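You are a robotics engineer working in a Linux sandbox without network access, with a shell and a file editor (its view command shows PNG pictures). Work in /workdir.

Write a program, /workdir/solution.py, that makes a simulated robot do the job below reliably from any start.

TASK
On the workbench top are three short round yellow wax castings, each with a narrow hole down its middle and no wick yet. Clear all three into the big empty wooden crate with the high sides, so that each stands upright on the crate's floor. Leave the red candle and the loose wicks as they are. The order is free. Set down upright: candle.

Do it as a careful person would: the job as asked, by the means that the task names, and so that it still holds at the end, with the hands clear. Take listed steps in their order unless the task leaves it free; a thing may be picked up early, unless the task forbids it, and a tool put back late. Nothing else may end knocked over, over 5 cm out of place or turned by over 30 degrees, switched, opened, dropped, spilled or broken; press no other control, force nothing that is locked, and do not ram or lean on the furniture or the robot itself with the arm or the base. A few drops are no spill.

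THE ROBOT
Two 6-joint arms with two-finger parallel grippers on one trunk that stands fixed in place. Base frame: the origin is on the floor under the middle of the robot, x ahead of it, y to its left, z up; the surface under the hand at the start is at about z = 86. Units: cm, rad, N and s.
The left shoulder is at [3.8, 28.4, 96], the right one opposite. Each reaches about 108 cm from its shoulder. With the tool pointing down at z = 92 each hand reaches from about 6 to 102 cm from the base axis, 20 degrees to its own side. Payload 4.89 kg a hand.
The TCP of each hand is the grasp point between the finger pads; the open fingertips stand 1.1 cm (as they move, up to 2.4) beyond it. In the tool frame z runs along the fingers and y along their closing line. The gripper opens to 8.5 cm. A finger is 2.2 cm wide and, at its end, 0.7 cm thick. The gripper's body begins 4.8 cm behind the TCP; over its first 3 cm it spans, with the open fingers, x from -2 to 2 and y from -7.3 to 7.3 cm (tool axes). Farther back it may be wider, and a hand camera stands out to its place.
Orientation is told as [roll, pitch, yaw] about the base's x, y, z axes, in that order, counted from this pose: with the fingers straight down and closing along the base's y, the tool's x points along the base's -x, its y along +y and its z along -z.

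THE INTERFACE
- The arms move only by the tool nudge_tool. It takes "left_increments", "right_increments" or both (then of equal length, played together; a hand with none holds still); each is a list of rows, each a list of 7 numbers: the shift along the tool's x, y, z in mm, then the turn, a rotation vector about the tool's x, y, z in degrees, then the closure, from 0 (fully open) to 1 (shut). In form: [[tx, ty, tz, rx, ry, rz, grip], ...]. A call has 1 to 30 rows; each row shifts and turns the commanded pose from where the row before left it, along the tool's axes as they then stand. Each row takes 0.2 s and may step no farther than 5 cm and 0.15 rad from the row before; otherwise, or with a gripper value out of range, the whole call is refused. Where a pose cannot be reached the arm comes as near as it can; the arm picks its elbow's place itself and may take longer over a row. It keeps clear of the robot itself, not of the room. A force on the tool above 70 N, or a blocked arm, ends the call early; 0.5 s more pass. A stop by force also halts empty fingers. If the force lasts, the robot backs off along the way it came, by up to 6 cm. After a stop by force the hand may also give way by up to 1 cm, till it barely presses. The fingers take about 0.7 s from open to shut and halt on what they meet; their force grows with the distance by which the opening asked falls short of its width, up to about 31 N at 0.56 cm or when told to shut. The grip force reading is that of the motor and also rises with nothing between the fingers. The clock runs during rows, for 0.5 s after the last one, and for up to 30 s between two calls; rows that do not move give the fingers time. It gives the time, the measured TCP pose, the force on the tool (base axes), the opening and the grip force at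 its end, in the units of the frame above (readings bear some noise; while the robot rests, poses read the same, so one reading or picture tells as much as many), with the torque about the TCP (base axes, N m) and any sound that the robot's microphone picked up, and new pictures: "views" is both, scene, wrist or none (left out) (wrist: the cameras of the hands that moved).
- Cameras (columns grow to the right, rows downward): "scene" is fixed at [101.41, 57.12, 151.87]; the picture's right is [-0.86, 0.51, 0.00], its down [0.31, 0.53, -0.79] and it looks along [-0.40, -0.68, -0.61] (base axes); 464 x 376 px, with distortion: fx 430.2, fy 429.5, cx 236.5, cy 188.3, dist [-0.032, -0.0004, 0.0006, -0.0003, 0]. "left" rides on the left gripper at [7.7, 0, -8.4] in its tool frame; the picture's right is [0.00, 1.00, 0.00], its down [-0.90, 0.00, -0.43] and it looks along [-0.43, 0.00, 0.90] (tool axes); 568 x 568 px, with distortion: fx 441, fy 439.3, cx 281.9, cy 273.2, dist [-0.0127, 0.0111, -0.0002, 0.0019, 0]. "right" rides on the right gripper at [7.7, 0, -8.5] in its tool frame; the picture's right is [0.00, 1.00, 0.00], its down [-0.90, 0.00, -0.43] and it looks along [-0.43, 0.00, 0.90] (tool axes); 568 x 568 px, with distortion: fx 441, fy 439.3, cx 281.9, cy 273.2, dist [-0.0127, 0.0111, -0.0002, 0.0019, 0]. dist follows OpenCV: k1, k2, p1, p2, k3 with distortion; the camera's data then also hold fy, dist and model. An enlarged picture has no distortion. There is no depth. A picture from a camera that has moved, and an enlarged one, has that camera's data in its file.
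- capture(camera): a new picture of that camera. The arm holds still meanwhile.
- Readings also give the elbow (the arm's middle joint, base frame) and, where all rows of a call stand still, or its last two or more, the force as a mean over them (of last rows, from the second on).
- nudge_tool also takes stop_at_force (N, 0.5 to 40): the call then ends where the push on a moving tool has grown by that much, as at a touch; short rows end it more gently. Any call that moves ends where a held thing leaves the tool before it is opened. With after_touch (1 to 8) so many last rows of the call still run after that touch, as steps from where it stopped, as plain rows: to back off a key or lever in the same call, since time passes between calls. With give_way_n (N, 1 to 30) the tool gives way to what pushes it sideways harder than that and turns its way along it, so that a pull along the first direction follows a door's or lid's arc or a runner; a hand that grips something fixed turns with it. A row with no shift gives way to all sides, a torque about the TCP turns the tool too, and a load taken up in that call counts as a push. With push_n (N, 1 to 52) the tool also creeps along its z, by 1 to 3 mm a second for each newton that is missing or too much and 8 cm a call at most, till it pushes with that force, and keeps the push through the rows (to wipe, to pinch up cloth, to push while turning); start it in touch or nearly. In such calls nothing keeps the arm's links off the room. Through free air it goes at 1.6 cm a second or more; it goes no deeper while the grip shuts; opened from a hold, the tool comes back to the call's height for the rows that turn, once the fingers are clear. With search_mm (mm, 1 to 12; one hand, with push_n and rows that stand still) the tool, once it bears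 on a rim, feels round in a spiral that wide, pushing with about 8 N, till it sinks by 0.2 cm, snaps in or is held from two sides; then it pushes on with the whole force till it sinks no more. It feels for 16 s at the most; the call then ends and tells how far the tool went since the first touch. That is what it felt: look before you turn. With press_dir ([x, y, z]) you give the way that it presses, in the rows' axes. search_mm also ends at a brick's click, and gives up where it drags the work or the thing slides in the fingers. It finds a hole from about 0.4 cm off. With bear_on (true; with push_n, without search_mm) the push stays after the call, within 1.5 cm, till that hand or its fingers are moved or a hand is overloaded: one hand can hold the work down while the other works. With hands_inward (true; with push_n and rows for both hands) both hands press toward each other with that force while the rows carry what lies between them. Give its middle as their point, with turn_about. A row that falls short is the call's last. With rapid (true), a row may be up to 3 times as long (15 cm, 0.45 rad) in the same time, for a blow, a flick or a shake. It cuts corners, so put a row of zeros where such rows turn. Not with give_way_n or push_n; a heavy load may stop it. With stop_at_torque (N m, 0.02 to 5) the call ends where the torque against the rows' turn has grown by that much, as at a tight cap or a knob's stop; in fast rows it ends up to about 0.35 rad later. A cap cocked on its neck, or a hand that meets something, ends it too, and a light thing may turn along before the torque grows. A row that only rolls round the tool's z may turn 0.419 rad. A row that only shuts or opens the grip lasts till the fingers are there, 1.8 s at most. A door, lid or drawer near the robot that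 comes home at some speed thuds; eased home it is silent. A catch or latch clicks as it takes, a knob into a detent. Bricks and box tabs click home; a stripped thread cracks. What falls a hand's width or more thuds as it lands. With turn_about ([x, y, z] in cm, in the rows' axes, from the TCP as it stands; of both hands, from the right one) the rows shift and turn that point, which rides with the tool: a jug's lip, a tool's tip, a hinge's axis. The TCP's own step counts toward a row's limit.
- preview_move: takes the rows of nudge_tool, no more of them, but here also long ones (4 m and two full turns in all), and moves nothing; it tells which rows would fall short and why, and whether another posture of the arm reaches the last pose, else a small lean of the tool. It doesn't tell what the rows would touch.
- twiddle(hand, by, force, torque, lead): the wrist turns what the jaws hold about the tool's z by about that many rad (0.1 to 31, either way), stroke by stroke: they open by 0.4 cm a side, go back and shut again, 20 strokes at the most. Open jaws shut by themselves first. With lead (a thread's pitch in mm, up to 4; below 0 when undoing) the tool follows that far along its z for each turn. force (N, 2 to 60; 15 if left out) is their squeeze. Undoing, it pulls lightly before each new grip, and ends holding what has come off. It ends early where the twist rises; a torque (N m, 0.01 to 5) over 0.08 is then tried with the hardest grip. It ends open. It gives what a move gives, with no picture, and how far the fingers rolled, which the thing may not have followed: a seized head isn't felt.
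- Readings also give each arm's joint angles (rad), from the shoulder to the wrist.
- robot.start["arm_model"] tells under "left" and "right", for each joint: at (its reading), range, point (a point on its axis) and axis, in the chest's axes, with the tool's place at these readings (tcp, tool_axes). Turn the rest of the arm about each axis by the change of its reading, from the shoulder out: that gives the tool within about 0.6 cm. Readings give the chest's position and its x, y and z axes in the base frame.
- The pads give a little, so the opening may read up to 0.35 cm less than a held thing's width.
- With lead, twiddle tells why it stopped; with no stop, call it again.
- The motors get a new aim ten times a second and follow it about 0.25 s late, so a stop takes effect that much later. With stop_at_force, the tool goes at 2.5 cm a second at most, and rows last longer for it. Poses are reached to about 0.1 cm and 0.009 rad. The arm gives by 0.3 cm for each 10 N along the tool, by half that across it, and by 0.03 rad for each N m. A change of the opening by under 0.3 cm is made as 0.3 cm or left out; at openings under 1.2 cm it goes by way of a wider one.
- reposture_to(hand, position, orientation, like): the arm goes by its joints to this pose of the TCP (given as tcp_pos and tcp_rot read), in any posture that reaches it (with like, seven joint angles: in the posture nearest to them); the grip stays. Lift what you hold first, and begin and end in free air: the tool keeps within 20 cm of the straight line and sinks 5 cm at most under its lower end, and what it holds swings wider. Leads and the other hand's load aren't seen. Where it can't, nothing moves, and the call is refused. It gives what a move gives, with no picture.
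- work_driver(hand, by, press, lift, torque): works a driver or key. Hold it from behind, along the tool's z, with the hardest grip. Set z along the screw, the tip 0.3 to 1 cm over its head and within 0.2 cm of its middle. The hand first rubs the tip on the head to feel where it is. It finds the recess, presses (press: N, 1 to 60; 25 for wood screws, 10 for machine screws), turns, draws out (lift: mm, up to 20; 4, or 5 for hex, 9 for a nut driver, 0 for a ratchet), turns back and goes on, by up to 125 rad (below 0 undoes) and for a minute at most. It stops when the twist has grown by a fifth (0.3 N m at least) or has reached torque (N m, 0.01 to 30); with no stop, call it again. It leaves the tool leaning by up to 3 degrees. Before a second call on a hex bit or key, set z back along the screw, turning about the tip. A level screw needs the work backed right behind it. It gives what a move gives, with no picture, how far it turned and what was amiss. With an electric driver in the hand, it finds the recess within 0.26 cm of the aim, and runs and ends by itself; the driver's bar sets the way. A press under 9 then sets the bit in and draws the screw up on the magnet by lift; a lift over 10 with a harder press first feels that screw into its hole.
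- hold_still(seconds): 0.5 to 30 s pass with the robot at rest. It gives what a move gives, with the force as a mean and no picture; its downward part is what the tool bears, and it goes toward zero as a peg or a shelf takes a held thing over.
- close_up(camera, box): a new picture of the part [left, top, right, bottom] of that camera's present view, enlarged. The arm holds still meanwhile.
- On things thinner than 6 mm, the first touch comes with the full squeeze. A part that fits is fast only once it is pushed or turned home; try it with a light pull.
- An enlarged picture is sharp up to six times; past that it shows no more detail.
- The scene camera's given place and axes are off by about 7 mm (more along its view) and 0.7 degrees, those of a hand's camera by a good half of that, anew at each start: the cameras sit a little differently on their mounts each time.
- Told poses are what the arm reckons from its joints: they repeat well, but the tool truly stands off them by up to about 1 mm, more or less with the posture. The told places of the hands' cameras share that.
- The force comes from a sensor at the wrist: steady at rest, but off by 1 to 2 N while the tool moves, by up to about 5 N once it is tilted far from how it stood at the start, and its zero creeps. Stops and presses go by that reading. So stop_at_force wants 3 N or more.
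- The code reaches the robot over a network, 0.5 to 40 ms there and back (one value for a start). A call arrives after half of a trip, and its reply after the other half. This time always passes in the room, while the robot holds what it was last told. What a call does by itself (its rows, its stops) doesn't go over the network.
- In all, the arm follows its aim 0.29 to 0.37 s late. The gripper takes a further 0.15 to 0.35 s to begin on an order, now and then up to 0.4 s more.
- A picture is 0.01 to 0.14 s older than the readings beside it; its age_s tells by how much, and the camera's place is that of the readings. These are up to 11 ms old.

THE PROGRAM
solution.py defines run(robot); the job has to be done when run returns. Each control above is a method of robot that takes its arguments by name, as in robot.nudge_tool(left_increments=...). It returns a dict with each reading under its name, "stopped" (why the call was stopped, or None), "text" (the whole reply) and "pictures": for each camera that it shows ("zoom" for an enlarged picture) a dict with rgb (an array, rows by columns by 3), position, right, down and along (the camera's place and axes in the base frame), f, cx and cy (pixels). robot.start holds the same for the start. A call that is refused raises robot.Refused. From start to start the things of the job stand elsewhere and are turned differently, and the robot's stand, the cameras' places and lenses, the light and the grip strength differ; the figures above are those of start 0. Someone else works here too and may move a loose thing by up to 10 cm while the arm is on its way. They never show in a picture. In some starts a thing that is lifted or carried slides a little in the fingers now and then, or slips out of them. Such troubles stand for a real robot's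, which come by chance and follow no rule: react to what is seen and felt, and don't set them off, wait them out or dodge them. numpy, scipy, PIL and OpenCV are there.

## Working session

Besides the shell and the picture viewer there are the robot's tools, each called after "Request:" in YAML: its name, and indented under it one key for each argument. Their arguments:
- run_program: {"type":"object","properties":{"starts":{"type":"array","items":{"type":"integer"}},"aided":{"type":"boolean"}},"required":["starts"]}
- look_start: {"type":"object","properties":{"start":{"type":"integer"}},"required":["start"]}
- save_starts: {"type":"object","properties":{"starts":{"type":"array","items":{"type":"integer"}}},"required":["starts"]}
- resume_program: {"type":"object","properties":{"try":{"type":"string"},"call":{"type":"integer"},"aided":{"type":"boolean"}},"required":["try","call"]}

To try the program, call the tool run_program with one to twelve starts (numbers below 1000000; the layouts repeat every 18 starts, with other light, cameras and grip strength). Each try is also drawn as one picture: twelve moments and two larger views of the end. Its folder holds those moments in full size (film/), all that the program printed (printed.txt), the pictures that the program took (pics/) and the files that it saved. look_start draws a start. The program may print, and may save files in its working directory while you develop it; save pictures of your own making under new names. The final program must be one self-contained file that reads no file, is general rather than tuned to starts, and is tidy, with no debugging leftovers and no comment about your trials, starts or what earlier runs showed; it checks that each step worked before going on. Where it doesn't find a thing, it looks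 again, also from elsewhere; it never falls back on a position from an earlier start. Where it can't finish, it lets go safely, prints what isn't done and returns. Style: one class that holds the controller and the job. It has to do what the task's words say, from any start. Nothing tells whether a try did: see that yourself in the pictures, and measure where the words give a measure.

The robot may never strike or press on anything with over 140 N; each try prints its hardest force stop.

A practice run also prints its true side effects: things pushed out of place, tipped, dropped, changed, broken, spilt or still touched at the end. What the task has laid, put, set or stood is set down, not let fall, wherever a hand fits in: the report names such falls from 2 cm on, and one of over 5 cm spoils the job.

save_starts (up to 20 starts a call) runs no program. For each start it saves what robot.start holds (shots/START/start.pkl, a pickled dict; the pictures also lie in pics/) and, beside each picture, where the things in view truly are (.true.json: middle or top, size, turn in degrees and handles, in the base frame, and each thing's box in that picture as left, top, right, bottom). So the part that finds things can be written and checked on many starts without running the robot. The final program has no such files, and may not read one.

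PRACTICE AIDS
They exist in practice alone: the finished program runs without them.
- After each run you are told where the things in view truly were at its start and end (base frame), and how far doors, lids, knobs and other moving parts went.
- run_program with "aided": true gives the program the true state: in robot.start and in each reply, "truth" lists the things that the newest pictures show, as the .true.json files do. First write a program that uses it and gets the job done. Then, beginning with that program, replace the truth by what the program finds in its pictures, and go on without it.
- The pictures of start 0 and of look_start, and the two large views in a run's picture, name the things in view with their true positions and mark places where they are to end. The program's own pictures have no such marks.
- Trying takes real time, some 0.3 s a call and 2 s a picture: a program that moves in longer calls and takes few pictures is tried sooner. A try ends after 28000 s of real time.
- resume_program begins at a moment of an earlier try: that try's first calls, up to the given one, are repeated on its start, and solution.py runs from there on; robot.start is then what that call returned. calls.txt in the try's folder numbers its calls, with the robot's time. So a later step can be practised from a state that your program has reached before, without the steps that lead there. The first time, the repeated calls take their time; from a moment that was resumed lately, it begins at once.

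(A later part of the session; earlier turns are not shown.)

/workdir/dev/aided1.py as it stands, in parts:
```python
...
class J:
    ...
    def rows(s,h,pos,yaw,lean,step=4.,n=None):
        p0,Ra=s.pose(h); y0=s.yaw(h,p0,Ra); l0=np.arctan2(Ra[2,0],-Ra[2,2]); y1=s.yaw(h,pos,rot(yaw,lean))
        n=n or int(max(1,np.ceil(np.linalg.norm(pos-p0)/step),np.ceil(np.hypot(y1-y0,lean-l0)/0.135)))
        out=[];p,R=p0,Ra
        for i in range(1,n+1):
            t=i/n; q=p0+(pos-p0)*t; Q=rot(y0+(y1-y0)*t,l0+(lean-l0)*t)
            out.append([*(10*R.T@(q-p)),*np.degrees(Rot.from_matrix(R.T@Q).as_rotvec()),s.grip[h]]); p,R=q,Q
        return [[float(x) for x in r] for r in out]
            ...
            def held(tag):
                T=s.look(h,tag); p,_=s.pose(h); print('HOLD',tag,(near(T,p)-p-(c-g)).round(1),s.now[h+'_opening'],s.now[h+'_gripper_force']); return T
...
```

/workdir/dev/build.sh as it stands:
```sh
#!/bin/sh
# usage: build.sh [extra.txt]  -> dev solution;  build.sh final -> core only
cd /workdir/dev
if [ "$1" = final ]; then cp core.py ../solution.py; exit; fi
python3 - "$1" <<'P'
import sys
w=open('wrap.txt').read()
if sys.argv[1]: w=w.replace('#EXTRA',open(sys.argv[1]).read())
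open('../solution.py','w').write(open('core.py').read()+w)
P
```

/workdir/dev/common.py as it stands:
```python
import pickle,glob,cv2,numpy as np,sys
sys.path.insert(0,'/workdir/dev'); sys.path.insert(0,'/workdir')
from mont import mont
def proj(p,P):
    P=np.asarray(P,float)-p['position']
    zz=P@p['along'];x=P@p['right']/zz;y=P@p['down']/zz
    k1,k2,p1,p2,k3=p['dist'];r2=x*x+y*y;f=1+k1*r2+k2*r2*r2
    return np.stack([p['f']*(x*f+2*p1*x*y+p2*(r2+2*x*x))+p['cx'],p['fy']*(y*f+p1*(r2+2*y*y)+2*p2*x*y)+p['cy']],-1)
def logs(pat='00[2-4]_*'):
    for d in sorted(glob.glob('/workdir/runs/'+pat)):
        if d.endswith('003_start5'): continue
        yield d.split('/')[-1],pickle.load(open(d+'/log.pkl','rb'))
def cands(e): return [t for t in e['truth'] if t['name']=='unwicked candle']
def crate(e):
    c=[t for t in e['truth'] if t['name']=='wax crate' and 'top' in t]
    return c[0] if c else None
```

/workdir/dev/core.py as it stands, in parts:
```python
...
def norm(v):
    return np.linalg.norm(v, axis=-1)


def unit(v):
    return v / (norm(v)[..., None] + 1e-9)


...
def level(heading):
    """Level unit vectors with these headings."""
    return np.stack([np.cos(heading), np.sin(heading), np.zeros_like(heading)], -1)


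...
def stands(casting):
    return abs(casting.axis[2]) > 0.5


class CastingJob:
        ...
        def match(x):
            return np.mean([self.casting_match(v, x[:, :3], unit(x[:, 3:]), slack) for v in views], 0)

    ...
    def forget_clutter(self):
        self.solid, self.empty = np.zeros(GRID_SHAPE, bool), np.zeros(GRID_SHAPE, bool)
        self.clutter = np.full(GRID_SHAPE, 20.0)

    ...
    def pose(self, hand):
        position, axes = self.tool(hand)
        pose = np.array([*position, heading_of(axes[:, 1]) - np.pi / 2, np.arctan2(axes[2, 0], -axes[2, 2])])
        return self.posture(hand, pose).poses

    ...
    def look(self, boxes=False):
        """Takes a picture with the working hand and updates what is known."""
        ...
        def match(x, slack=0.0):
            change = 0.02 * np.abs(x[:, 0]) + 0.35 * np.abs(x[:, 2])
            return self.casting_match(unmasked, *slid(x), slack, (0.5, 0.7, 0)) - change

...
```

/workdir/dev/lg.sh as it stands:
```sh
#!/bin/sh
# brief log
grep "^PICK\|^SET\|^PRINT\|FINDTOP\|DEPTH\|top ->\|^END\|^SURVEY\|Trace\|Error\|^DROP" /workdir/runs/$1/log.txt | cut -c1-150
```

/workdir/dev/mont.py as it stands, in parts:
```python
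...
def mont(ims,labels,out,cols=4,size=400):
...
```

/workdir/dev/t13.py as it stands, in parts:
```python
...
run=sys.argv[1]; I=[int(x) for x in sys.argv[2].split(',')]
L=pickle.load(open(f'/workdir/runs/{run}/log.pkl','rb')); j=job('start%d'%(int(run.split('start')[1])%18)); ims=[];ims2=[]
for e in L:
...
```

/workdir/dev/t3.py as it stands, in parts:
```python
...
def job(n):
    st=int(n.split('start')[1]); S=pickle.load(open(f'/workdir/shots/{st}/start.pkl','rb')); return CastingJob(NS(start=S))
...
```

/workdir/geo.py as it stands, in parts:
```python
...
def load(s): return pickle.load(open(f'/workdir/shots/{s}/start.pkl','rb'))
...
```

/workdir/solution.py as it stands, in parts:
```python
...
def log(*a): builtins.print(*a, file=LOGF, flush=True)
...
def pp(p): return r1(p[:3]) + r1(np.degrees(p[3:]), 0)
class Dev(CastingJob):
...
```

View /workdir/m.png

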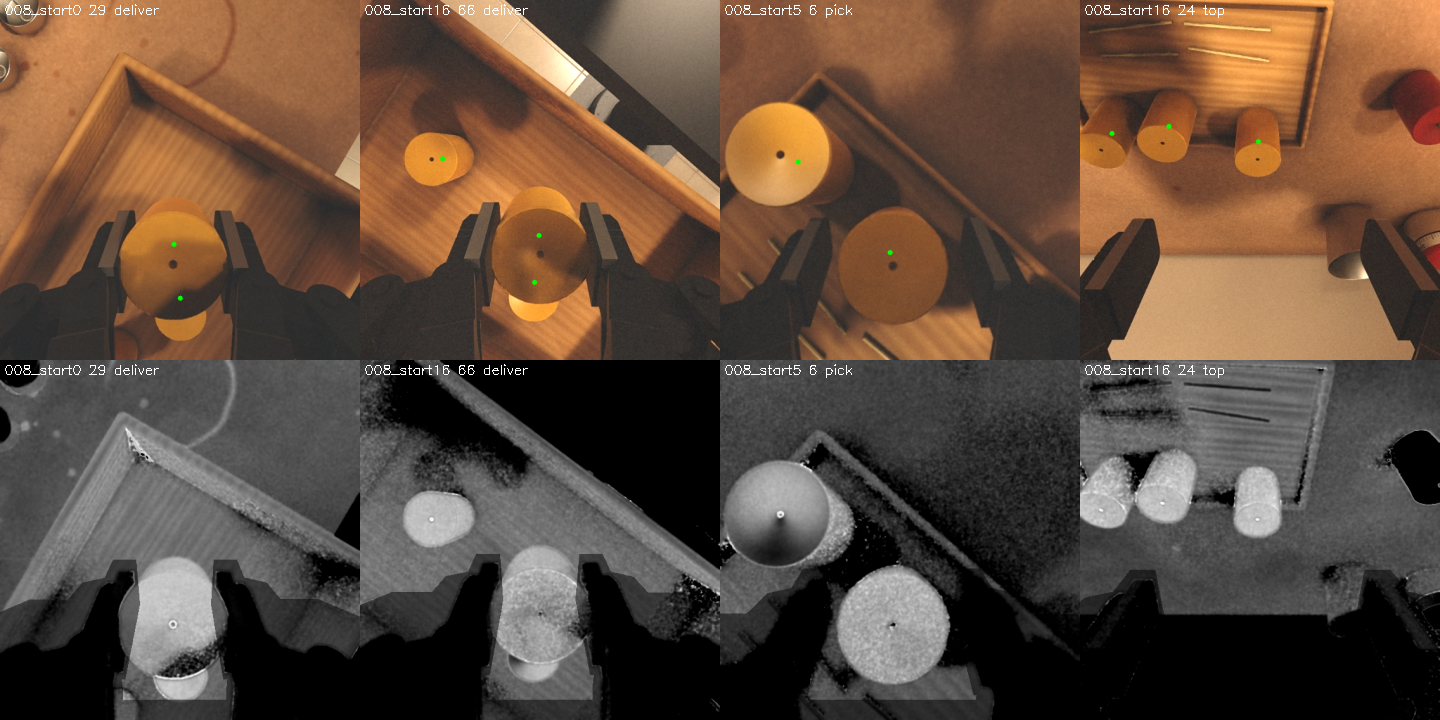

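```bash
cd /workdir/dev && cp core.py core_009.py && cat > x_drop.txt <<'E'
_route, _nudge = Dev.route, Dev.nudge
def route(s, a, b):
    if not hasattr(s, 'rng'): s.rng = np.random.default_rng(int(s.robot.start['pictures']['scene']['rgb'].sum())); s.drops = 0
    s.armed = bool(s.held) and norm(a[:2] - b[:2]) > 25 and s.drops < 2 and not any(not stands(c) for c in s.castings) and abs(s.held.axis[2]) > .6 and s.held.origin[0] > 76
    return _route(s, a, b)
def nudge(s, rows, **o):
    if getattr(s, 'armed', False) and len(rows) > 5:
        s.armed = False; s.drops += 1; k = s.rng.integers(0, len(rows) - 2)
        R = [[*map(float, r), 1.0 if i < k else 0.3] for i, r in enumerate(rows[:k + 3])]
        s.now.update(s.robot.nudge_tool(**{s.hand + '_increments': R})); _nudge(s, [[0] * 6])
        log('DROP at', pp(s.pose(s.hand))); return
    return _nudge(s, rows, **o)
Dev.route, Dev.nudge = route, nudge
E
./build.sh x_drop.txt
```

```text
(no output)
```

Request:
run_program:
  starts: [3,4,7,9]
  aided: true

```text
start 3: the program ran to its end; ended at 285 s after 190 calls; force stops 0; side effects: none; picture: runs/010_start3/film.png
truly, at the start (base frame, cm): unwicked candle middle [86.8, 3.0, 89.0], turned -90.0 degrees; unwicked candle middle [86.4, -2.6, 89.0], turned -59.0 degrees; unwicked candle middle [85.4, -10.2, 89.0], turned 91.0 degrees; kitchen scale middle [63.0, -40.0, 86.9], turned -93.0 degrees; kitchen scale tare button middle [54.1, -45.1, 87.9], slid to -0.0 (shut 0.0, open 0.2); wicked tealight cup middle [63.1, -17.3, 87.3], turned -90.0 degrees; wicked tealight cup middle [56.9, -17.3, 87.3], turned -90.0 degrees; nail middle [57.7, 5.8, 90.2], turned -90.0 degrees; long gas lighter middle [84.5, -25.0, 87.0], turned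 -90.0 degrees; nail middle [63.3, 5.8, 90.2], turned -90.0 degrees; lighter trigger middle [82.8, -25.0, 88.4], slid to -0.0 (shut 0.0, open 0.5); first mould cavity middle [57.7, 5.8, 87.1], slid to -0.0 (shut 0.0, open 0.0); nail middle [57.7, 0.2, 90.2], turned -90.0 degrees; silicone candle mould middle [60.5, 3.0, 89.4], turned -90.0 degrees; wicked tealight cup middle [62.7, -11.5, 87.3], turned -90.0 degrees; wicked tealight cup middle [56.5, -11.5, 87.3], turned -90.0 degrees
truly, at the end (base frame, cm): unwicked candle middle [32.7, 0.9, 89.0], turned -40.0 degrees; wax crate top [35.5, -6.7, 86.3], turned 97.0 degrees; unwicked candle middle [37.6, -6.4, 89.0], turned -66.0 degrees; unwicked candle middle [34.5, -14.9, 89.0], turned 98.0 degrees; wax crate middle [35.5, -6.7, 89.5], turned 97.0 degrees; battery cap middle [77.1, 28.2, 87.0], turned 167.0 degrees; second mould cavity middle [57.7, 0.2, 87.1], slid to -0.0 (shut 0.0, open 0.0); silicone candle mould middle [60.5, 3.0, 89.4], turned -90.0 degrees; nail middle [63.3, 0.2, 90.2], turned -90.0 degrees; wicked tealight cup middle [56.5, -11.5, 87.3], turned -90.0 degrees; first mould cavity middle [57.7, 5.8, 87.1], slid to -0.0 (shut 0.0, open 0.0); nail middle [63.3, 5.8, 90.2], turned -90.0 degrees; wicked tealight cup middle [56.9, -17.3, 87.3], turned -90.0 degrees; fourth mould cavity middle [63.3, 0.2, 87.1], slid to -0.0 (shut 0.0, open 0.0); third mould cavity middle [63.3, 5.8, 87.1], slid to -0.0 (shut 0.0, open 0.0); wicked tealight cup middle [62.7, -11.5, 87.3], turned -90.0 degrees
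truly, parts that move: kitchen scale tare button slides from 0 (shut) to 2 (open) mm: -0 at the start, -0 to -0 on the way, -0 at the end; lighter trigger slides from 0 (shut) to 5 (open) mm: -0 at the start, -0 to -0 on the way, -0 at the end; first mould cavity slides from 0 (shut) to 0 (open) mm: -0 at the start, -0 to -0 on the way, -0 at the end; third mould cavity slides from 0 (shut) to 0 (open) mm: -0 at the start, -0 to -0 on the way, -0 at the end; second mould cavity slides from 0 (shut) to 0 (open) mm: -0 at the start, -0 to -0 on the way, -0 at the end; fourth mould cavity slides from 0 (shut) to 0 (open) mm: -0 at the start, -0 to -0 on the way, -0 at the end; thermometer on-off key slides from 0 (shut) to 1 (open) mm: -0 at the start, -0 to -0 on the way, -0 at the end; thermometer unit key slides from 0 (shut) to 1 (open) mm: -0 at the start, -0 to -0 on the way, -0 at the end
Looking again: the casting slipped out of the fingers.
Looking again: the casting slipped out of the fingers.
Looking again: no safe grip was found.
Looking again: no safe grip was found.
Looking again: no safe grip was found.
Looking again: no safe grip was found.
Looking again: no safe grip was found.
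Looking again: no safe grip was found.
Looking again: no safe grip was found.
All three castings stand upright in the crate.

start 4: the program ran to its end; ended at 352 s after 226 calls; force stops 0; side effects: blank tipped; picture: runs/010_start4/film.png
truly, at the start (base frame, cm): unwicked candle middle [86.8, -2.0, 89.0], turned -90.0 degrees; wax crate top [39.0, -15.0, 86.3], turned -90.0 degrees; unwicked candle middle [86.4, -7.6, 89.0], turned -59.0 degrees; unwicked candle middle [86.4, -15.7, 89.0], turned -6.0 degrees; wicked tealight cup middle [56.9, -22.3, 87.3], turned -90.0 degrees; wicked tealight cup middle [56.5, -16.5, 87.3], turned -90.0 degrees; wax crate middle [39.0, -15.0, 89.5], turned -90.0 degrees; wicked tealight cup middle [63.1, -22.3, 87.3], turned -90.0 degrees; wicked tealight cup middle [62.7, -16.5, 87.3], turned -90.0 degrees; nail middle [57.7, 0.8, 90.2], turned -90.0 degrees; nail middle [57.7, -4.8, 90.2], turned -90.0 degrees; nail middle [63.3, -4.8, 90.2], turned -90.0 degrees; nail middle [63.3, 0.8, 90.2], turned -90.0 degrees; second mould cavity middle [57.7, -4.8, 87.1], slid to -0.0 (shut 0.0, open 0.0); first mould cavity middle [57.7, 0.8, 87.1], slid to -0.0 (shut 0.0, open 0.0); silicone candle mould middle [60.5, -2.0, 89.4], turned -90.0 degrees
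truly, at the end (base frame, cm): unwicked candle middle [36.9, -23.7, 89.0], turned -145.0 degrees; unwicked candle middle [76.2, -28.3, 88.8], turned -2.0 degrees; lighter trigger middle [83.0, -30.8, 88.4], slid to -0.0 (shut 0.0, open 0.5); long gas lighter middle [84.6, -30.4, 87.0], turned -77.0 degrees; wicked tealight cup middle [63.1, -22.3, 87.3], turned -90.0 degrees; candle snuffer middle [89.7, -36.5, 87.7], turned -90.0 degrees; waxed wick middle [79.8, -12.5, 86.5], turned 6.0 degrees; waxed wick middle [81.8, -12.5, 86.5], turned 1.0 degrees; wicked tealight cup middle [62.7, -16.5, 87.3], turned -90.0 degrees; wooden tray middle [84.0, -9.0, 86.7], turned -92.0 degrees; kitchen scale middle [63.0, -45.0, 86.9], turned -93.0 degrees; candle dish middle [88.0, -47.0, 86.8], turned -90.0 degrees; enamel saucepan middle [65.6, 44.5, 90.4], turned 52.0 degrees; silicone candle mould middle [60.5, -2.0, 89.4], turned -90.0 degrees; thermometer unit key middle [79.4, 27.5, 87.1], slid to -0.0 (shut 0.0, open 0.1); probe thermometer middle [72.5, 27.8, 86.6], turned 167.0 degrees
truly, parts that move: second mould cavity slides from 0 (shut) to 0 (open) mm: -0 at the start, -0 to -0 on the way, -0 at the end; first mould cavity slides from 0 (shut) to 0 (open) mm: -0 at the start, -0 to -0 on the way, -0 at the end; lighter trigger slides from 0 (shut) to 5 (open) mm: -0 at the start, -0 to -0 on the way, -0 at the end; third mould cavity slides from 0 (shut) to 0 (open) mm: -0 at the start, -0 to -0 on the way, -0 at the end; fourth mould cavity slides from 0 (shut) to 0 (open) mm: -0 at the start, -0 to -0 on the way, -0 at the end; thermometer on-off key slides from 0 (shut) to 1 (open) mm: -0 at the start, -0 to -0 on the way, -0 at the end; dial turns from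 0 (shut) to 355 (open) degrees: 0 at the start, 0 to 0 on the way, 0 at the end; thermometer unit key slides from 0 (shut) to 1 (open) mm: -0 at the start, -0 to -0 on the way, -0 at the end
Looking again: the casting slipped out of the fingers.
Looking again: the casting slipped out of the fingers.
Looking again: a casting is missing.
Looking again: the arm fell short.
Looking again: the arm fell short.
Looking again: the arm fell short.
Looking again: the crate was not found.
Looking again: no free place for the casting was found.
Looking again: no free place for the casting was found.
Looking again: no free place for the casting was found.
Not done: 2 of the 3 castings were set upright in the crate, and the job could not be finished and confirmed.

start 7: the program ran to its end; ended at 432 s after 270 calls; force stops 0; side effects: none; picture: runs/010_start7/film.png
truly, at the start (base frame, cm): unwicked candle middle [91.8, 13.0, 89.0], turned -90.0 degrees; wax crate top [44.0, 0.0, 86.3], turned -90.0 degrees; unwicked candle middle [91.4, 7.4, 89.0], turned -59.0 degrees; unwicked candle middle [89.4, 0.8, 89.0], turned -10.0 degrees; nail middle [62.7, 15.8, 90.2], turned -90.0 degrees; nail middle [68.3, 15.8, 90.2], turned -90.0 degrees; nail middle [62.7, 10.2, 90.2], turned -90.0 degrees; silicone candle mould middle [65.5, 13.0, 89.4], turned -90.0 degrees; first mould cavity middle [62.7, 15.8, 87.1], slid to -0.0 (shut 0.0, open 0.0); nail middle [68.3, 10.2, 90.2], turned -90.0 degrees; third mould cavity middle [68.3, 15.8, 87.1], slid to -0.0 (shut 0.0, open 0.0); second mould cavity middle [62.7, 10.2, 87.1], slid to -0.0 (shut 0.0, open 0.0); kitchen scale tare button middle [59.1, -35.1, 87.9], slid to -0.0 (shut 0.0, open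 0.2); fourth mould cavity middle [68.3, 10.2, 87.1], slid to -0.0 (shut 0.0, open 0.0); wicked tealight cup middle [61.9, -7.3, 87.3], turned -90.0 degrees; kitchen scale middle [68.0, -30.0, 86.9], turned -93.0 degrees
truly, at the end (base frame, cm): unwicked candle middle [45.6, 1.7, 89.0], turned -109.0 degrees; wax crate top [44.0, 0.0, 86.3], turned -90.0 degrees; unwicked candle middle [44.2, -5.6, 89.0], turned 30.0 degrees; unwicked candle middle [41.9, 8.0, 89.0], turned -109.0 degrees; enamel saucepan middle [70.6, 59.5, 90.4], turned 52.0 degrees; wax crate middle [44.0, 0.0, 89.5], turned -90.0 degrees; nail middle [62.7, 10.2, 90.2], turned -90.0 degrees; probe thermometer middle [77.5, 42.8, 86.6], turned 167.0 degrees; battery cap middle [82.1, 38.2, 87.0], turned 167.0 degrees; nail middle [62.7, 15.8, 90.2], turned -90.0 degrees; wicked tealight cup middle [61.5, -1.5, 87.3], turned -90.0 degrees; second mould cavity middle [62.7, 10.2, 87.1], slid to -0.0 (shut 0.0, open 0.0); nail middle [68.3, 10.2, 90.2], turned -90.0 degrees; silicone candle mould middle [65.5, 13.0, 89.4], turned -90.0 degrees; wicked tealight cup middle [61.9, -7.3, 87.3], turned -90.0 degrees; first mould cavity middle [62.7, 15.8, 87.1], slid to -0.0 (shut 0.0, open 0.0)
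truly, parts that move: first mould cavity slides from 0 (shut) to 0 (open) mm: -0 at the start, -0 to -0 on the way, -0 at the end; third mould cavity slides from 0 (shut) to 0 (open) mm: -0 at the start, -0 to -0 on the way, -0 at the end; second mould cavity slides from 0 (shut) to 0 (open) mm: -0 at the start, -0 to -0 on the way, -0 at the end; kitchen scale tare button slides from 0 (shut) to 2 (open) mm: -0 at the start, -0 to -0 on the way, -0 at the end; fourth mould cavity slides from 0 (shut) to 0 (open) mm: -0 at the start, -0 to -0 on the way, -0 at the end; lighter trigger slides from 0 (shut) to 5 (open) mm: -0 at the start, -0 to -0 on the way, -0 at the end; thermometer on-off key slides from 0 (shut) to 1 (open) mm: -0 at the start, -0 to -0 on the way, -0 at the end; thermometer unit key slides from 0 (shut) to 1 (open) mm: -0 at the start, -0 to -0 on the way, -0 at the end
Looking again: the casting slipped out of the fingers.
Looking again: no safe grip was found.
Looking again: no safe grip was found.
Looking again: no safe grip was found.
Looking again: no safe grip was found.
Looking again: no safe grip was found.
Looking again: no safe grip was found.
Looking again: no safe grip was found.
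All three castings stand upright in the crate.

start 9: the program ran to its end; ended at 278 s after 174 calls; force stops 0; side effects: blank tipped; picture: runs/010_start9/film.png
truly, at the start (base frame, cm): unwicked candle middle [81.8, -2.0, 89.0], turned -90.0 degrees; wax crate top [32.6, -4.2, 86.3], turned 90.0 degrees; unwicked candle middle [81.4, -7.6, 89.0], turned -59.0 degrees; unwicked candle middle [81.0, -13.2, 89.0], turned -28.0 degrees; nail middle [52.7, 0.8, 90.2], turned -90.0 degrees; nail middle [58.3, 0.8, 90.2], turned -90.0 degrees; silicone candle mould middle [55.5, -2.0, 89.4], turned -90.0 degrees; nail middle [52.7, -4.8, 90.2], turned -90.0 degrees; nail middle [58.3, -4.8, 90.2], turned -90.0 degrees; first mould cavity middle [52.7, 0.8, 87.1], slid to -0.0 (shut 0.0, open 0.0); third mould cavity middle [58.3, 0.8, 87.1], slid to -0.0 (shut 0.0, open 0.0); wicked tealight cup middle [58.1, -22.3, 87.3], turned -90.0 degrees; wicked tealight cup middle [51.9, -22.3, 87.3], turned -90.0 degrees; wicked tealight cup middle [57.7, -16.5, 87.3], turned -90.0 degrees; wicked tealight cup middle [51.5, -16.5, 87.3], turned -90.0 degrees; second mould cavity middle [52.7, -4.8, 87.1], slid to -0.0 (shut 0.0, open 0.0)
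truly, at the end (base frame, cm): unwicked candle middle [30.9, 1.9, 89.0], turned 170.0 degrees; wax crate top [32.6, -4.2, 86.3], turned 90.0 degrees; unwicked candle middle [45.2, -29.8, 87.9], turned 40.0 degrees; unwicked candle middle [30.7, -10.3, 89.0], turned 23.0 degrees; waxed wick middle [76.8, -5.5, 86.5], turned -9.0 degrees; waxed wick middle [74.8, -5.5, 86.5], turned -4.0 degrees; wooden tray middle [79.0, -9.0, 86.7], turned -92.0 degrees; red candle middle [80.0, 10.0, 89.2], turned -90.0 degrees; waxed wick middle [76.8, -12.5, 86.5], turned 1.0 degrees; waxed wick middle [74.8, -12.5, 86.5], turned 6.0 degrees; steel beaker middle [99.0, 9.0, 89.5], turned -90.0 degrees; enamel saucepan middle [60.6, 44.5, 90.4], turned 52.0 degrees; silicone candle mould middle [55.5, -2.0, 89.4], turned -90.0 degrees; lighter trigger middle [77.8, -30.0, 88.4], slid to -0.0 (shut 0.0, open 0.5); wicked tealight cup middle [57.7, -16.5, 87.3], turned -90.0 degrees; battery cap middle [72.1, 23.2, 87.0], turned 167.0 degrees
truly, parts that move: first mould cavity slides from 0 (shut) to 0 (open) mm: -0 at the start, -0 to -0 on the way, -0 at the end; third mould cavity slides from 0 (shut) to 0 (open) mm: -0 at the start, -0 to -0 on the way, -0 at the end; second mould cavity slides from 0 (shut) to 0 (open) mm: -0 at the start, -0 to -0 on the way, -0 at the end; fourth mould cavity slides from 0 (shut) to 0 (open) mm: -0 at the start, -0 to -0 on the way, -0 at the end; lighter trigger slides from 0 (shut) to 5 (open) mm: -0 at the start, -0 to -0 on the way, -0 at the end; dial turns from 0 (shut) to 355 (open) degrees: 0 at the start, 0 to 0 on the way, 0 at the end; thermometer on-off key slides from 0 (shut) to 1 (open) mm: -0 at the start, -0 to -0 on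 the way, -0 at the end; kitchen scale tare button slides from 0 (shut) to 2 (open) mm: -0 at the start, -0 to -0 on the way, -0 at the end
Looking again: the casting slipped out of the fingers.
Looking again: the casting slipped out of the fingers.
Looking again: no safe grip was found.
Looking again: no safe grip was found.
Looking again: no safe grip was found.
Looking again: no safe grip was found.
Looking again: no safe grip was found.
Looking again: no safe grip was found.
Looking again: no safe grip was found.
Looking again: no safe grip was found.
Not done: 2 of the 3 castings were set upright in the crate, and the job could not be finished and confirmed.
```

```bash
cd /workdir/dev && for s in 3 7 9 4; do echo "== $s"; ./lg.sh 010_start$s | grep -v "^SURVEY" | uniq -c | cut -c5-; done
```

```text
== 3
  1 PICK left [86.3, -2.3, 90.3, 100.0, 20.0] 5.8 merit 1.01 leeway [0.8]
  1 DROP at [52.6, -28.2, 100.8, 83.0, 20.0]
  1 PRINT Looking again: the casting slipped out of the fingers.
  1 FINDTOP [56.7, -28.2, 88.6] [0.0, 0.0, 1.0]
  1   DEPTH 17 0.21772756862830778 facing 1.0
  1   top -> [0.0, 0.0, 1.0]
  1 FINDTOP [89.7, -8.3, 88.2] [0.9, 0.4, 0.0]
  1   top -> [0.9, 0.4, 0.0]
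  1 PICK right [85.4, -10.4, 90.2, 250.0, 30.0] 5.8 merit 1.63 leeway [1.09]
  1 DROP at [59.9, -6.2, 101.0, -92.0, 32.0]
  1 PRINT Looking again: the casting slipped out of the fingers.
  1 FINDTOP [65.4, -5.5, 88.6] [0.0, 0.0, 1.0]
  1   DEPTH 27 0.27813632966746615 facing 1.0
  1   top -> [0.0, 0.0, 1.0]
  1 PICK left [86.6, 2.9, 90.2, 230.0, 30.0] 5.8 merit 1.26 leeway [0.9]
  1 SET [32.7, 0.7, 90.1, 280.0, 30.0] leeway [1.99]
  1 PICK left [65.4, -5.3, 89.9, 280.0, 10.0] 5.8 merit 0.62 leeway [0.49]
  1 SET [34.6, -15.1, 90.3, 280.0, 10.0] leeway [2.16]
  2 PRINT Looking again: no safe grip was found.
  1 PICK right [56.9, -28.6, 89.8, 330.0, 30.0] 5.8 merit 1.31 leeway [3.51]
  4 PRINT Looking again: no safe grip was found.
  1 PICK right [57.1, -28.0, 89.8, 20.0, 30.0] 5.8 merit 1.85 leeway [1.69]
  1 PRINT Looking again: no safe grip was found.
  1 PICK right [57.0, -28.2, 89.9, 20.0, 20.0] 5.8 merit 1.06 leeway [0.36]
  1 PICK right [56.8, -28.1, 89.9, 90.0, 20.0] 5.8 merit 1.04 leeway [0.4]
  1 SET [37.5, -6.2, 90.2, 100.0, 20.0] leeway [2.18]
  1 PRINT All three castings stand upright in the crate.
  1 END clock 285.1 cpu 39
== 7
  1 PICK left [89.7, 1.1, 90.2, 100.0, 30.0] 5.8 merit 1.4 leeway [1.59]
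  1 PICK left [91.8, 13.1, 90.2, 120.0, 30.0] 5.8 merit 1.45 leeway [1.03]
  1 DROP at [79.8, 26.3, 100.8, 129.0, 30.0]
  1 PRINT Looking again: the casting slipped out of the fingers.
  1 FINDTOP [90.1, 20.7, 87.8] [-0.8, 0.5, 0.0]
  1   DEPTH 17 0.0005489182866351206 facing 1.0
  1   DEPTH 19 -0.0024106222288438213 facing 1.0
  1   top -> [0.8, -0.5, -0.0]
  1 PICK left [91.6, 7.7, 90.2, 110.0, 30.0] 5.8 merit 1.41 leeway [0.88]
  1 SET [42.1, -8.0, 90.1, 80.0, 35.0] leeway [2.4]
  1 PICK left [91.8, 2.9, 90.2, 130.0, 30.0] 5.8 merit 1.39 leeway [0.98]
  1 SET [44.1, 2.0, 90.0, 120.0, 35.0] leeway [2.82]
  1 PRINT Looking again: no safe grip was found.
  1 PICK left [90.4, 20.7, 89.1, 147.0, 30.0] 5.8 merit 1.48 leeway [0.92]
  1 PRINT Looking again: no safe grip was found.
  1 PICK left [90.0, 20.8, 88.8, 236.0, 5.0] 7.2 merit 1.11 leeway [1.11]
  1 PRINT Looking again: no safe grip was found.
  1 PICK left [44.0, 1.6, 90.2, 240.0, 30.0] 5.8 merit 1.81 leeway [4.09]
  1 SET [93.6, -10.1, 89.9, 120.0, 40.0] leeway [2.23]
  1 PICK left [41.9, -8.2, 89.8, 110.0, 30.0] 5.8 merit 1.47 leeway [3.51]
  1 SET [90.0, 1.6, 90.1, 180.0, 30.0] leeway [1.68]
  1 PRINT Looking again: no safe grip was found.
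  1 PICK left [90.2, 1.7, 90.2, 190.0, 30.0] 5.8 merit 1.5 leeway [1.91]
  1 SET [43.9, -5.9, 90.0, 240.0, 35.0] leeway [2.12]
  1 PRINT Looking again: no safe grip was found.
  1 PICK right [94.3, -10.6, 89.9, 170.0, 15.0] 5.8 merit 0.55 leeway [1.16]
  1 PICK left [94.1, -10.4, 89.7, 120.0, 50.0] 5.0 merit -0.61 leeway [0.28]
  1 PICK right [94.3, -11.1, 89.9, 230.0, 25.0] 5.8 merit 0.81 leeway [0.96]
  1 SET [41.8, 7.9, 90.0, 260.0, 25.0] leeway [1.79]
  2 PRINT Looking again: no safe grip was found.
  1 PICK left [89.7, 21.2, 89.1, 236.0, 30.0] 7.2 merit 1.16 leeway [1.86]
  1 SET [45.1, -24.0, 89.1, 200.0, 10.0] leeway [1.64]
  1 PICK right [45.4, -24.8, 89.1, -71.0, 40.0] 5.8 merit 0.95 leeway [1.15]
  1 SET [45.3, 1.4, 90.5, 60.0, -40.0] leeway [1.41]
  1 PRINT All three castings stand upright in the crate.
  1 END clock 432.3 cpu 49
== 9
  1 PICK right [80.9, -13.6, 90.7, 230.0, 30.0] 5.8 merit 0.58 leeway [0.99]
  1 PICK right [81.0, -13.1, 90.3, 220.0, 0.0] 5.8 merit 0.49 leeway [0.55]
  1 DROP at [39.6, 19.9, 100.9, -99.0, 0.0]
  1 PRINT Looking again: the casting slipped out of the fingers.
  1 FINDTOP [44.4, 20.4, 88.6] [0.0, 0.0, 1.0]
  1   DEPTH 13 0.2170015222662592 facing 1.0
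  1   top -> [0.0, 0.0, 1.0]
  1 PICK right [44.6, 20.3, 89.8, 330.0, 30.0] 5.8 merit 1.57 leeway [2.17]
  1 SET [30.8, -10.4, 90.2, 340.0, 30.0] leeway [2.6]
  1 PICK right [81.3, -7.7, 90.3, 240.0, 20.0] 5.8 merit 1.17 leeway [1.03]
  1 DROP at [53.1, 10.0, 100.8, -69.0, 20.0]
  1 PRINT Looking again: the casting slipped out of the fingers.
  1 FINDTOP [52.1, 10.1, 87.8] [1.0, -0.0, 0.0]
  1   DEPTH 29 0.23824065589826157 facing -1.0
  1   DEPTH 31 -0.07695184863024311 facing 1.0
  1   top -> [-1.0, 0.0, -0.0]
  1 PICK right [81.5, -1.8, 90.7, 160.0, 30.0] 5.8 merit 1.24 leeway [1.01]
  1 SET [30.8, 2.0, 90.7, 60.0, 30.0] leeway [3.14]
  1 PICK right [52.3, 10.4, 89.1, 450.0, 30.0] 7.2 merit 1.43 leeway [1.38]
  1 SET [45.2, -29.8, 89.3, 220.0, 5.0] leeway [1.86]
  2 PRINT Looking again: no safe grip was found.
  1 PICK right [45.2, -29.7, 88.8, 220.0, 0.0] 7.2 merit 1.4 leeway [1.0]
  6 PRINT Looking again: no safe grip was found.
  1 PRINT Not done: 2 of the 3 castings were set upright in the crate, and the job could not be finished and confirmed.
  1 END clock 277.6 cpu 36
== 4
  1 PICK left [86.9, -2.0, 90.3, 120.0, 25.0] 5.8 merit 1.25 leeway [0.88]
  1 PICK left [86.4, -7.7, 90.3, 110.0, 25.0] 5.8 merit 1.26 leeway [0.93]
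  1 PICK left [84.5, -9.9, 90.2, 110.0, 30.0] 5.8 merit 1.58 leeway [2.1]
  1 DROP at [78.8, 0.6, 100.8, 113.0, 31.0]
  1 PRINT Looking again: the casting slipped out of the fingers.
  1 FINDTOP [80.9, -3.1, 89.0] [0.0, 0.0, 1.0]
  1   DEPTH 22 None facing 1.0
  1   DEPTH 24 0.5384116241534148 facing 1.0
  1   top -> [0.0, 0.0, 1.0]
  1 PICK right [86.1, -15.4, 90.2, 120.0, 30.0] 5.8 merit 1.42 leeway [1.03]
  1 DROP at [68.8, -26.6, 101.0, 102.0, 31.0]
  1 PRINT Looking again: the casting slipped out of the fingers.
  1 FINDTOP [76.5, -28.1, 87.8] [-0.5, 0.9, 0.0]
  1   DEPTH 40 None facing -1.0
  1   DEPTH 42 None facing 1.0
  1   DEPTH 44 None facing -1.0
  1   DEPTH 46 None facing 1.0
  1   top -> [-0.2, 1.0, 0.0]
  1 PICK right [80.8, -2.8, 90.2, 170.0, 30.0] 5.8 merit 1.55 leeway [1.14]
  1 SET [37.1, -22.9, 90.4, 80.0, 35.0] leeway [2.46]
  1 PICK right [86.7, -1.7, 90.2, 130.0, 30.0] 5.8 merit 1.33 leeway [1.04]
  1 SET [37.0, -14.9, 90.6, 80.0, 30.0] leeway [2.45]
  1 PICK right [75.8, -27.5, 88.7, 102.0, 40.0] 5.8 merit 0.78 leeway [0.27]
  1 PRINT Looking again: a casting is missing.
  3 PRINT Looking again: the arm fell short.
  1 PRINT Looking again: the crate was not found.
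  1 FINDTOP [76.4, -28.3, 87.8] [-0.4, 0.9, 0.0]
  1   DEPTH 84 None facing -1.0
  1   DEPTH 86 None facing 1.0
  1   DEPTH 88 None facing -1.0
  1   DEPTH 90 None facing 1.0
  1   top -> [-0.2, 1.0, 0.0]
  1 PICK right [75.9, -27.9, 88.8, 284.0, 10.0] 5.8 merit 1.27 leeway [0.31]
  3 PRINT Looking again: no free place for the casting was found.
  1 PRINT Not done: 2 of the 3 castings were set upright in the crate, and the job could not be finished and confirmed.
  1 END clock 352.4 cpu 37
```

```bash
cd /workdir/dev && cat > rp.py <<'E'
# replay perception of a run up to a picture index; draw the clutter map
from t3 import *
import re
def replay(run,upto,each=None,since=0):
    L=pickle.load(open(f'/workdir/runs/{run}/log.pkl','rb')); j=job('start%d'%(int(run.split('start')[1])%18)); j.L=L
    for line in open(f'/workdir/runs/{run}/log.txt'):
        if line.startswith('SURVEY'):
            j.forget_clutter()
            for b in filter(None,(j.crate,j.tray)): b.share=0
        m=re.match(r' LOOK (\d+)',line)
        if not m: continue
        i=int(m[1]); e=L[i]
        if i>upto: break
        if i<since: continue
        j.hand=e['cam']; j.robot.capture=lambda camera:{**e['read'],'pictures':{camera:e['pic']}}
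        h=re.search(r"'held', (\[.*?\]), (\[.*?\])",line)
        j.held=NS(middle=np.array(eval(h[1])),axis=unit(np.array(eval(h[2]))),width=3.7) if h else None
        v=j.look(boxes=e['tag'] in('survey','confirm'))
        if each: each(j,i,v)
    return j
def mapim(j):
    H=np.where(j.clutter<0,np.arange(1,11),0).max(2); im=np.zeros((*H.shape,3),'u1'); im[j.empty[...,0]]=(40,70,40); im[H>0]=np.c_[60+19*H[H>0],19*H[H>0],0*H[H>0]]
    im=cv2.resize(im,None,fx=5,fy=5,interpolation=0); P=lambda p:(int((p[1]+60.5)*5),int((p[0]-9.5)*5))
    for c in j.castings: cv2.circle(im,P(c.middle),9,(0,255,255),1)
    for b in filter(None,(j.crate,j.tray)):
        p=b.pose; c=[P(p[:2]+s*b.shape.half[0]*level(p[2])[:2]+t*b.shape.half[1]*level(p[2]+np.pi/2)[:2]) for s,t in((1,1),(1,-1),(-1,-1),(-1,1))]; cv2.polylines(im,[np.array(c)],True,(255,255,255))
    return cv2.resize(im[::-1,::-1],(568,568),interpolation=3)
def waxim(v): return (np.clip((v.maps[...,0]-.45)*2,0,1)*255*(.5+.5*v.maps[...,2])).astype('u1')
def rgb(v): return np.clip(v.rgb*1.4,0,255).astype('u1')
E
for s in 3 7 9; do grep -n -B1 "no safe grip" ../runs/010_start$s/log.txt | grep -v "^--" | cut -c1-60 | head -0; awk '/ LOOK /{l=$2} /no safe grip|^PICK/{printf "%s:%s ", substr($1,1,5), l} END{print ""}' ../runs/010_start$s/log.txt; done
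cat > t15.py <<'E'
from rp import *
run=sys.argv[1]; I=[int(x) for x in sys.argv[2].split(',')]; A=[];B=[];C=[]
def each(j,i,v):
    if i in I: A.append(rgb(v)); B.append(waxim(v)); C.append(mapim(j))
replay(run,max(I),each,int(sys.argv[3]) if len(sys.argv)>3 else 0); mont(A+B+C,I*3,'/workdir/m.png',len(I),340)
E
```

```text
PICK:2 PICK:18 PICK:26 PICK:34 PRINT:41 PRINT:44 PICK:47 PRINT:48 PRINT:52 PRINT:56 PRINT:59 PICK:62 PRINT:63 PICK:67 PICK:68 
PICK:3 PICK:5 PICK:18 PICK:26 PRINT:33 PICK:36 PRINT:37 PICK:40 PRINT:41 PICK:44 PICK:51 PRINT:58 PICK:62 PRINT:69 PICK:72 PICK:73 PICK:74 PRINT:81 PRINT:84 PICK:87 PICK:94 
PICK:2 PICK:3 PICK:12 PICK:20 PICK:30 PICK:38 PRINT:45 PRINT:48 PICK:51 PRINT:52 PRINT:56 PRINT:60 PRINT:64 PRINT:68 PRINT:71 
```

```bash
cd /workdir/dev && grep " LOOK 4[5-8]" ../runs/010_start3/log.txt | cut -c1-330; python3 t15.py 010_start3 45,46,47,48 41
```

```text
 LOOK 45 [([56.7, -28.5, 88.6], [0.0, 0.0, 1.0], 'K', ''), ([32.6, 0.6, 89.0], [0.0, 0.0, 1.0], 'P', '*'), ([34.4, -15.2, 89.0], [0.0, 0.0, 1.0], 'P', '*')]  [([35.6, -6.9], 97, [1.13, 1.0]), ([84.1, -3.8], 88, [1.27, 0.0])]
 LOOK 46 [([56.7, -28.5, 88.6], [0.0, 0.0, 1.0], 'K', ''), ([32.6, 0.6, 89.0], [0.0, 0.0, 1.0], 'P', '*'), ([34.4, -15.2, 89.0], [0.0, 0.0, 1.0], 'P', '')]  [([35.6, -6.9], 97, [1.13, 1.0]), ([84.1, -3.8], 88, [1.27, 0.0])]
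 LOOK 47 [([56.7, -28.5, 88.6], [0.0, 0.0, 1.0], 'K', ''), ([32.6, 0.6, 89.0], [0.0, 0.0, 1.0], 'P', ''), ([34.4, -15.2, 89.0], [0.0, 0.0, 1.0], 'P', '')]  [([35.6, -6.9], 97, [1.13, 1.0]), ([84.1, -3.9], 88, [1.22, 0.95])]
 LOOK 48 [([56.9, -28.2, 88.6], [0.0, 0.0, 1.0], 'K', '*'), ([32.6, 0.6, 89.0], [0.0, 0.0, 1.0], 'P', ''), ([34.4, -15.2, 89.0], [0.0, 0.0, 1.0], 'P', '')]  
```

View /workdir/m.png

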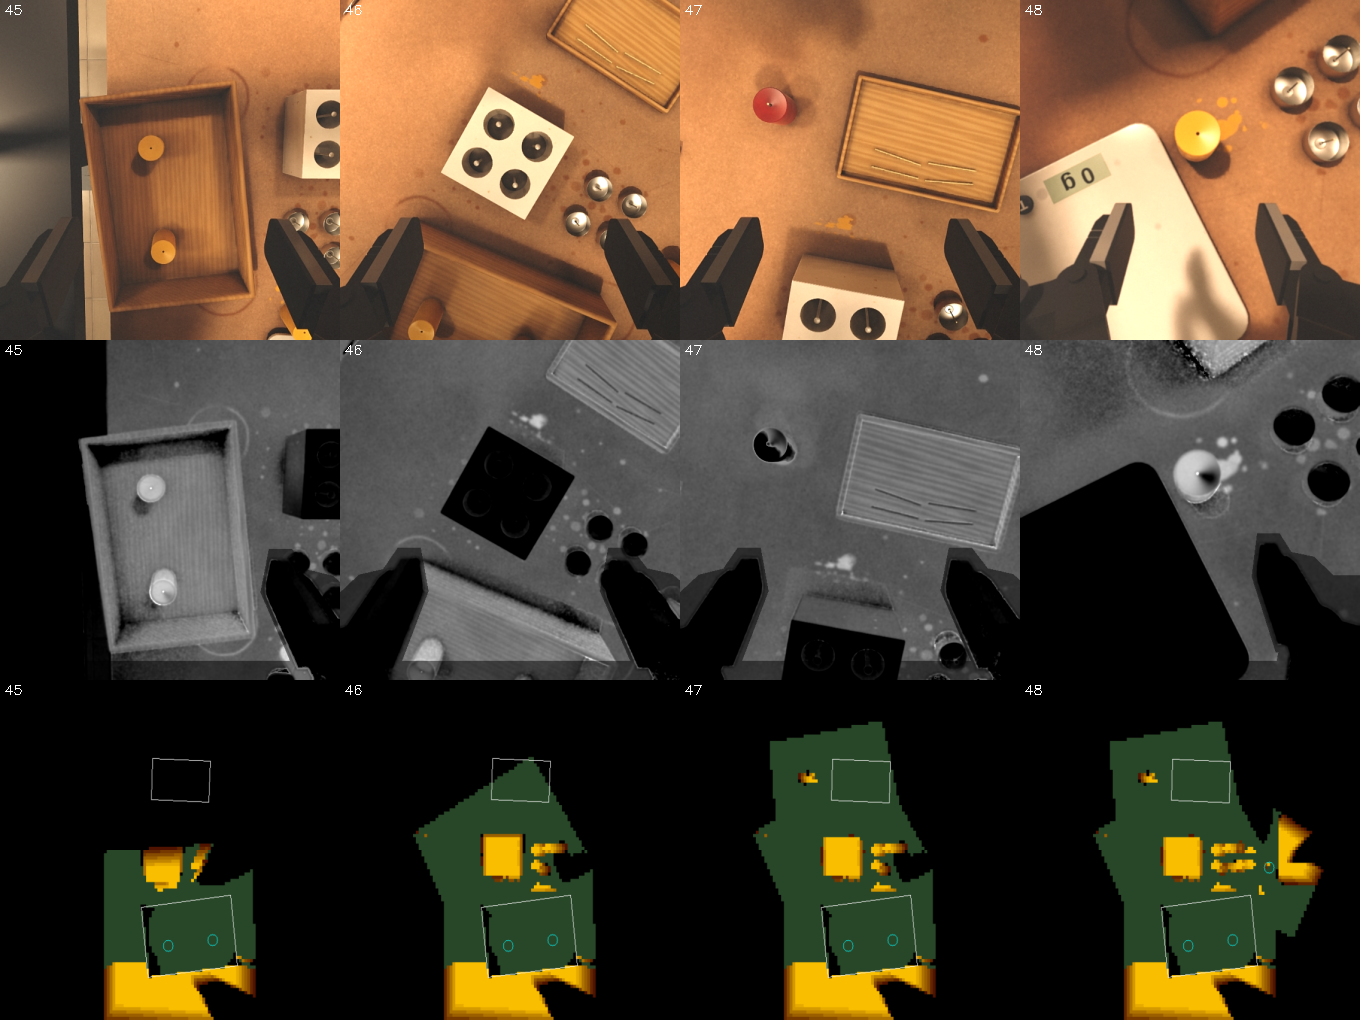

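```bash
cd /workdir/dev && grep " LOOK" ../runs/010_start7/log.txt | sed -n '38,43p' | sed 's/ \[(\[.*)\]  \[(/ [(/' | cut -c1-200; grep -A3 "PRINT Looking again: a casting is missing" ../runs/010_start4/log.txt | cut -c1-200 | head -3;  grep -B1 "fell short\." ../runs/010_start4/log.txt | cut -c1-330; grep -B8 -m1 "no free place" ../runs/010_start4/log.txt | cut -c1-250; grep " LOOK 5[12]\| LOOK 45" ../runs/010_start9/log.txt | cut -c1-200
```

```text
 LOOK 39 [([44.2, 0.0], 90, [1.08, 0.86]), ([89.2, 6.0], 88, [1.3, 0.62])]
 LOOK 40 [([44.2, 0.0], 90, [1.08, 0.86]), ([89.6, 6.1], 89, [1.27, 0.89])]
 LOOK 41 [([89.9, 20.8, 87.8], [0.8, -0.6, -0.0], 'K', '*'), ([42.2, -8.5, 89.0], [0.0, 0.0, 1.0], 'P', ''), ([44.7, 1.5, 89.0], [0.0, 0.0, 1.0], 'P', '')]  
 LOOK 42 [([43.7, -0.1], 90, [1.11, 0.64]), ([89.6, 6.1], 89, [1.27, 0.0])]
 LOOK 43 [([44.1, 0.3], 90, [1.18, 0.75]), ([89.6, 6.1], 89, [1.27, 0.0])]
 LOOK 44 [([94.1, -2.5], 88, [0.88, 0.55]), ([89.6, 6.1], 89, [1.27, 0.0])]
PRINT Looking again: a casting is missing.
SURVEY
  go right [75.9, -27.6, 99.1, 102.0, 40.0] at [75.9, -27.6, 99.1, 102.0, 40.0] F [0.3, -1.0, 0.4] op 5.84   t 229.3
  go right [34.4, 25.3, 118.1, 190.0, 12.0] at [35.5, 24.7, 117.8, 190.0, 12.0] F [-0.4, -0.2, 0.4] op 8.52   t 243.2
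PRINT Looking again: the arm fell short.
--
  go right [36.6, 9.1, 119.4, 80.0, 20.0] at [35.5, 24.8, 117.9, 189.0, 12.0] F [-0.2, -0.1, 0.4] op 8.52   t 244.1
PRINT Looking again: the arm fell short.
--
  go right [36.1, 21.8, 117.4, 150.0, 20.0] at [38.9, 20.3, 116.3, 154.0, 21.0] F [0.2, -0.2, 0.0] op 8.52   t 255.1
PRINT Looking again: the arm fell short.
  go right [76.1, -28.0, 88.8, -76.0, 10.0] at [76.0, -28.0, 88.8, -76.0, 10.0] F [-0.1, 0.5, 0.6] op 5.84   t 338.1
 LOOK 93 [([36.7, -23.8, 89.0], [0.0, 0.0, 1.0], 'P', ''), ([37.0, -15.3, 89.0], [0.0, 0.0, 1.0], 'P', ''), ([76.2, -28.6, 87.8], [-0.3, 1.0, 0.0], 'K', '')]  
   truth [([37.2, -15.2, 89.0], 0), ([36.9, -23.7, 89.0], 0), ([76.0, -28.3, 88.8], 64)]
  jaws 0 3.64 28.5 [0.1, 0.6, 0.4]
DELIVER
  go right [76.1, -28.0, 99.8, -76.0, 10.0] at [76.1, -28.1, 99.7, -76.0, 10.0] F [0.2, 0.6, -0.5] op 3.64   t 341.8
 LOOK 94 [([36.7, -23.8, 89.0], [0.0, 0.0, 1.0], 'P', ''), ([37.0, -15.3, 89.0], [0.0, 0.0, 1.0], 'P', '')] ('held', [-0.5, -0.0, 0.0], [0.96, -0.06, 0.27]) 
   truth [([37.2, -15.2, 89.0], 0), ([36.9, -23.7, 89.0], 0), ([76.2, -28.3, 99.7], 65)]
PRINT Looking again: no free place for the casting was found.
 LOOK 45 [([30.7, -10.4, 89.0], [0.0, 0.0, 1.0], 'P', ''), ([30.9, 1.8, 89.0], [0.0, 0.0, 1.0], 'P', ''), ([45.2, -29.7, 87.8], [0.6, -0.8, -0.0], 'K', '*')]  
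 LOOK 51 [([30.5, -10.3, 89.0], [0.0, 0.0, 1.0], 'P', ''), ([30.6, 1.9, 89.0], [0.0, 0.0, 1.0], 'P', ''), ([45.2, -29.7, 87.8], [0.6, -0.8, -0.0], 'K', '')]  [([32.6, -4.1], 90, [1.21, 0.84]), ([79.2,
 LOOK 52 [([30.5, -10.3, 89.0], [0.0, 0.0, 1.0], 'P', ''), ([30.6, 1.9, 89.0], [0.0, 0.0, 1.0], 'P', ''), ([45.2, -29.8, 87.8], [0.6, -0.8, -0.0], 'K', '*')]  
```

```bash
cd /workdir/dev && python3 - <<'E'
from rp import *
A=[];C=[];lab=[]
for run,i,since in(('010_start7',43,38),('010_start9',52,46),('010_start4',39,33),('010_start4',41,33)):
    if i==41:
        L=pickle.load(open(f'/workdir/runs/{run}/log.pkl','rb')); A.append(np.clip(L[42]['pic']['rgb']*1.4,0,255).astype('u1')); C.append(np.clip(L[44]['pic']['rgb']*1.4,0,255).astype('u1')); lab.append('zoom'); continue
    def each(j,k,v):
        if k==i: A.append(rgb(v)); C.append(mapim(j)); lab.append(f'{run} {i}')
    replay(run,i,each,since)
mont(A+C,lab*2,'/workdir/m.png',4,360)
E
```

```text
(no output)
```

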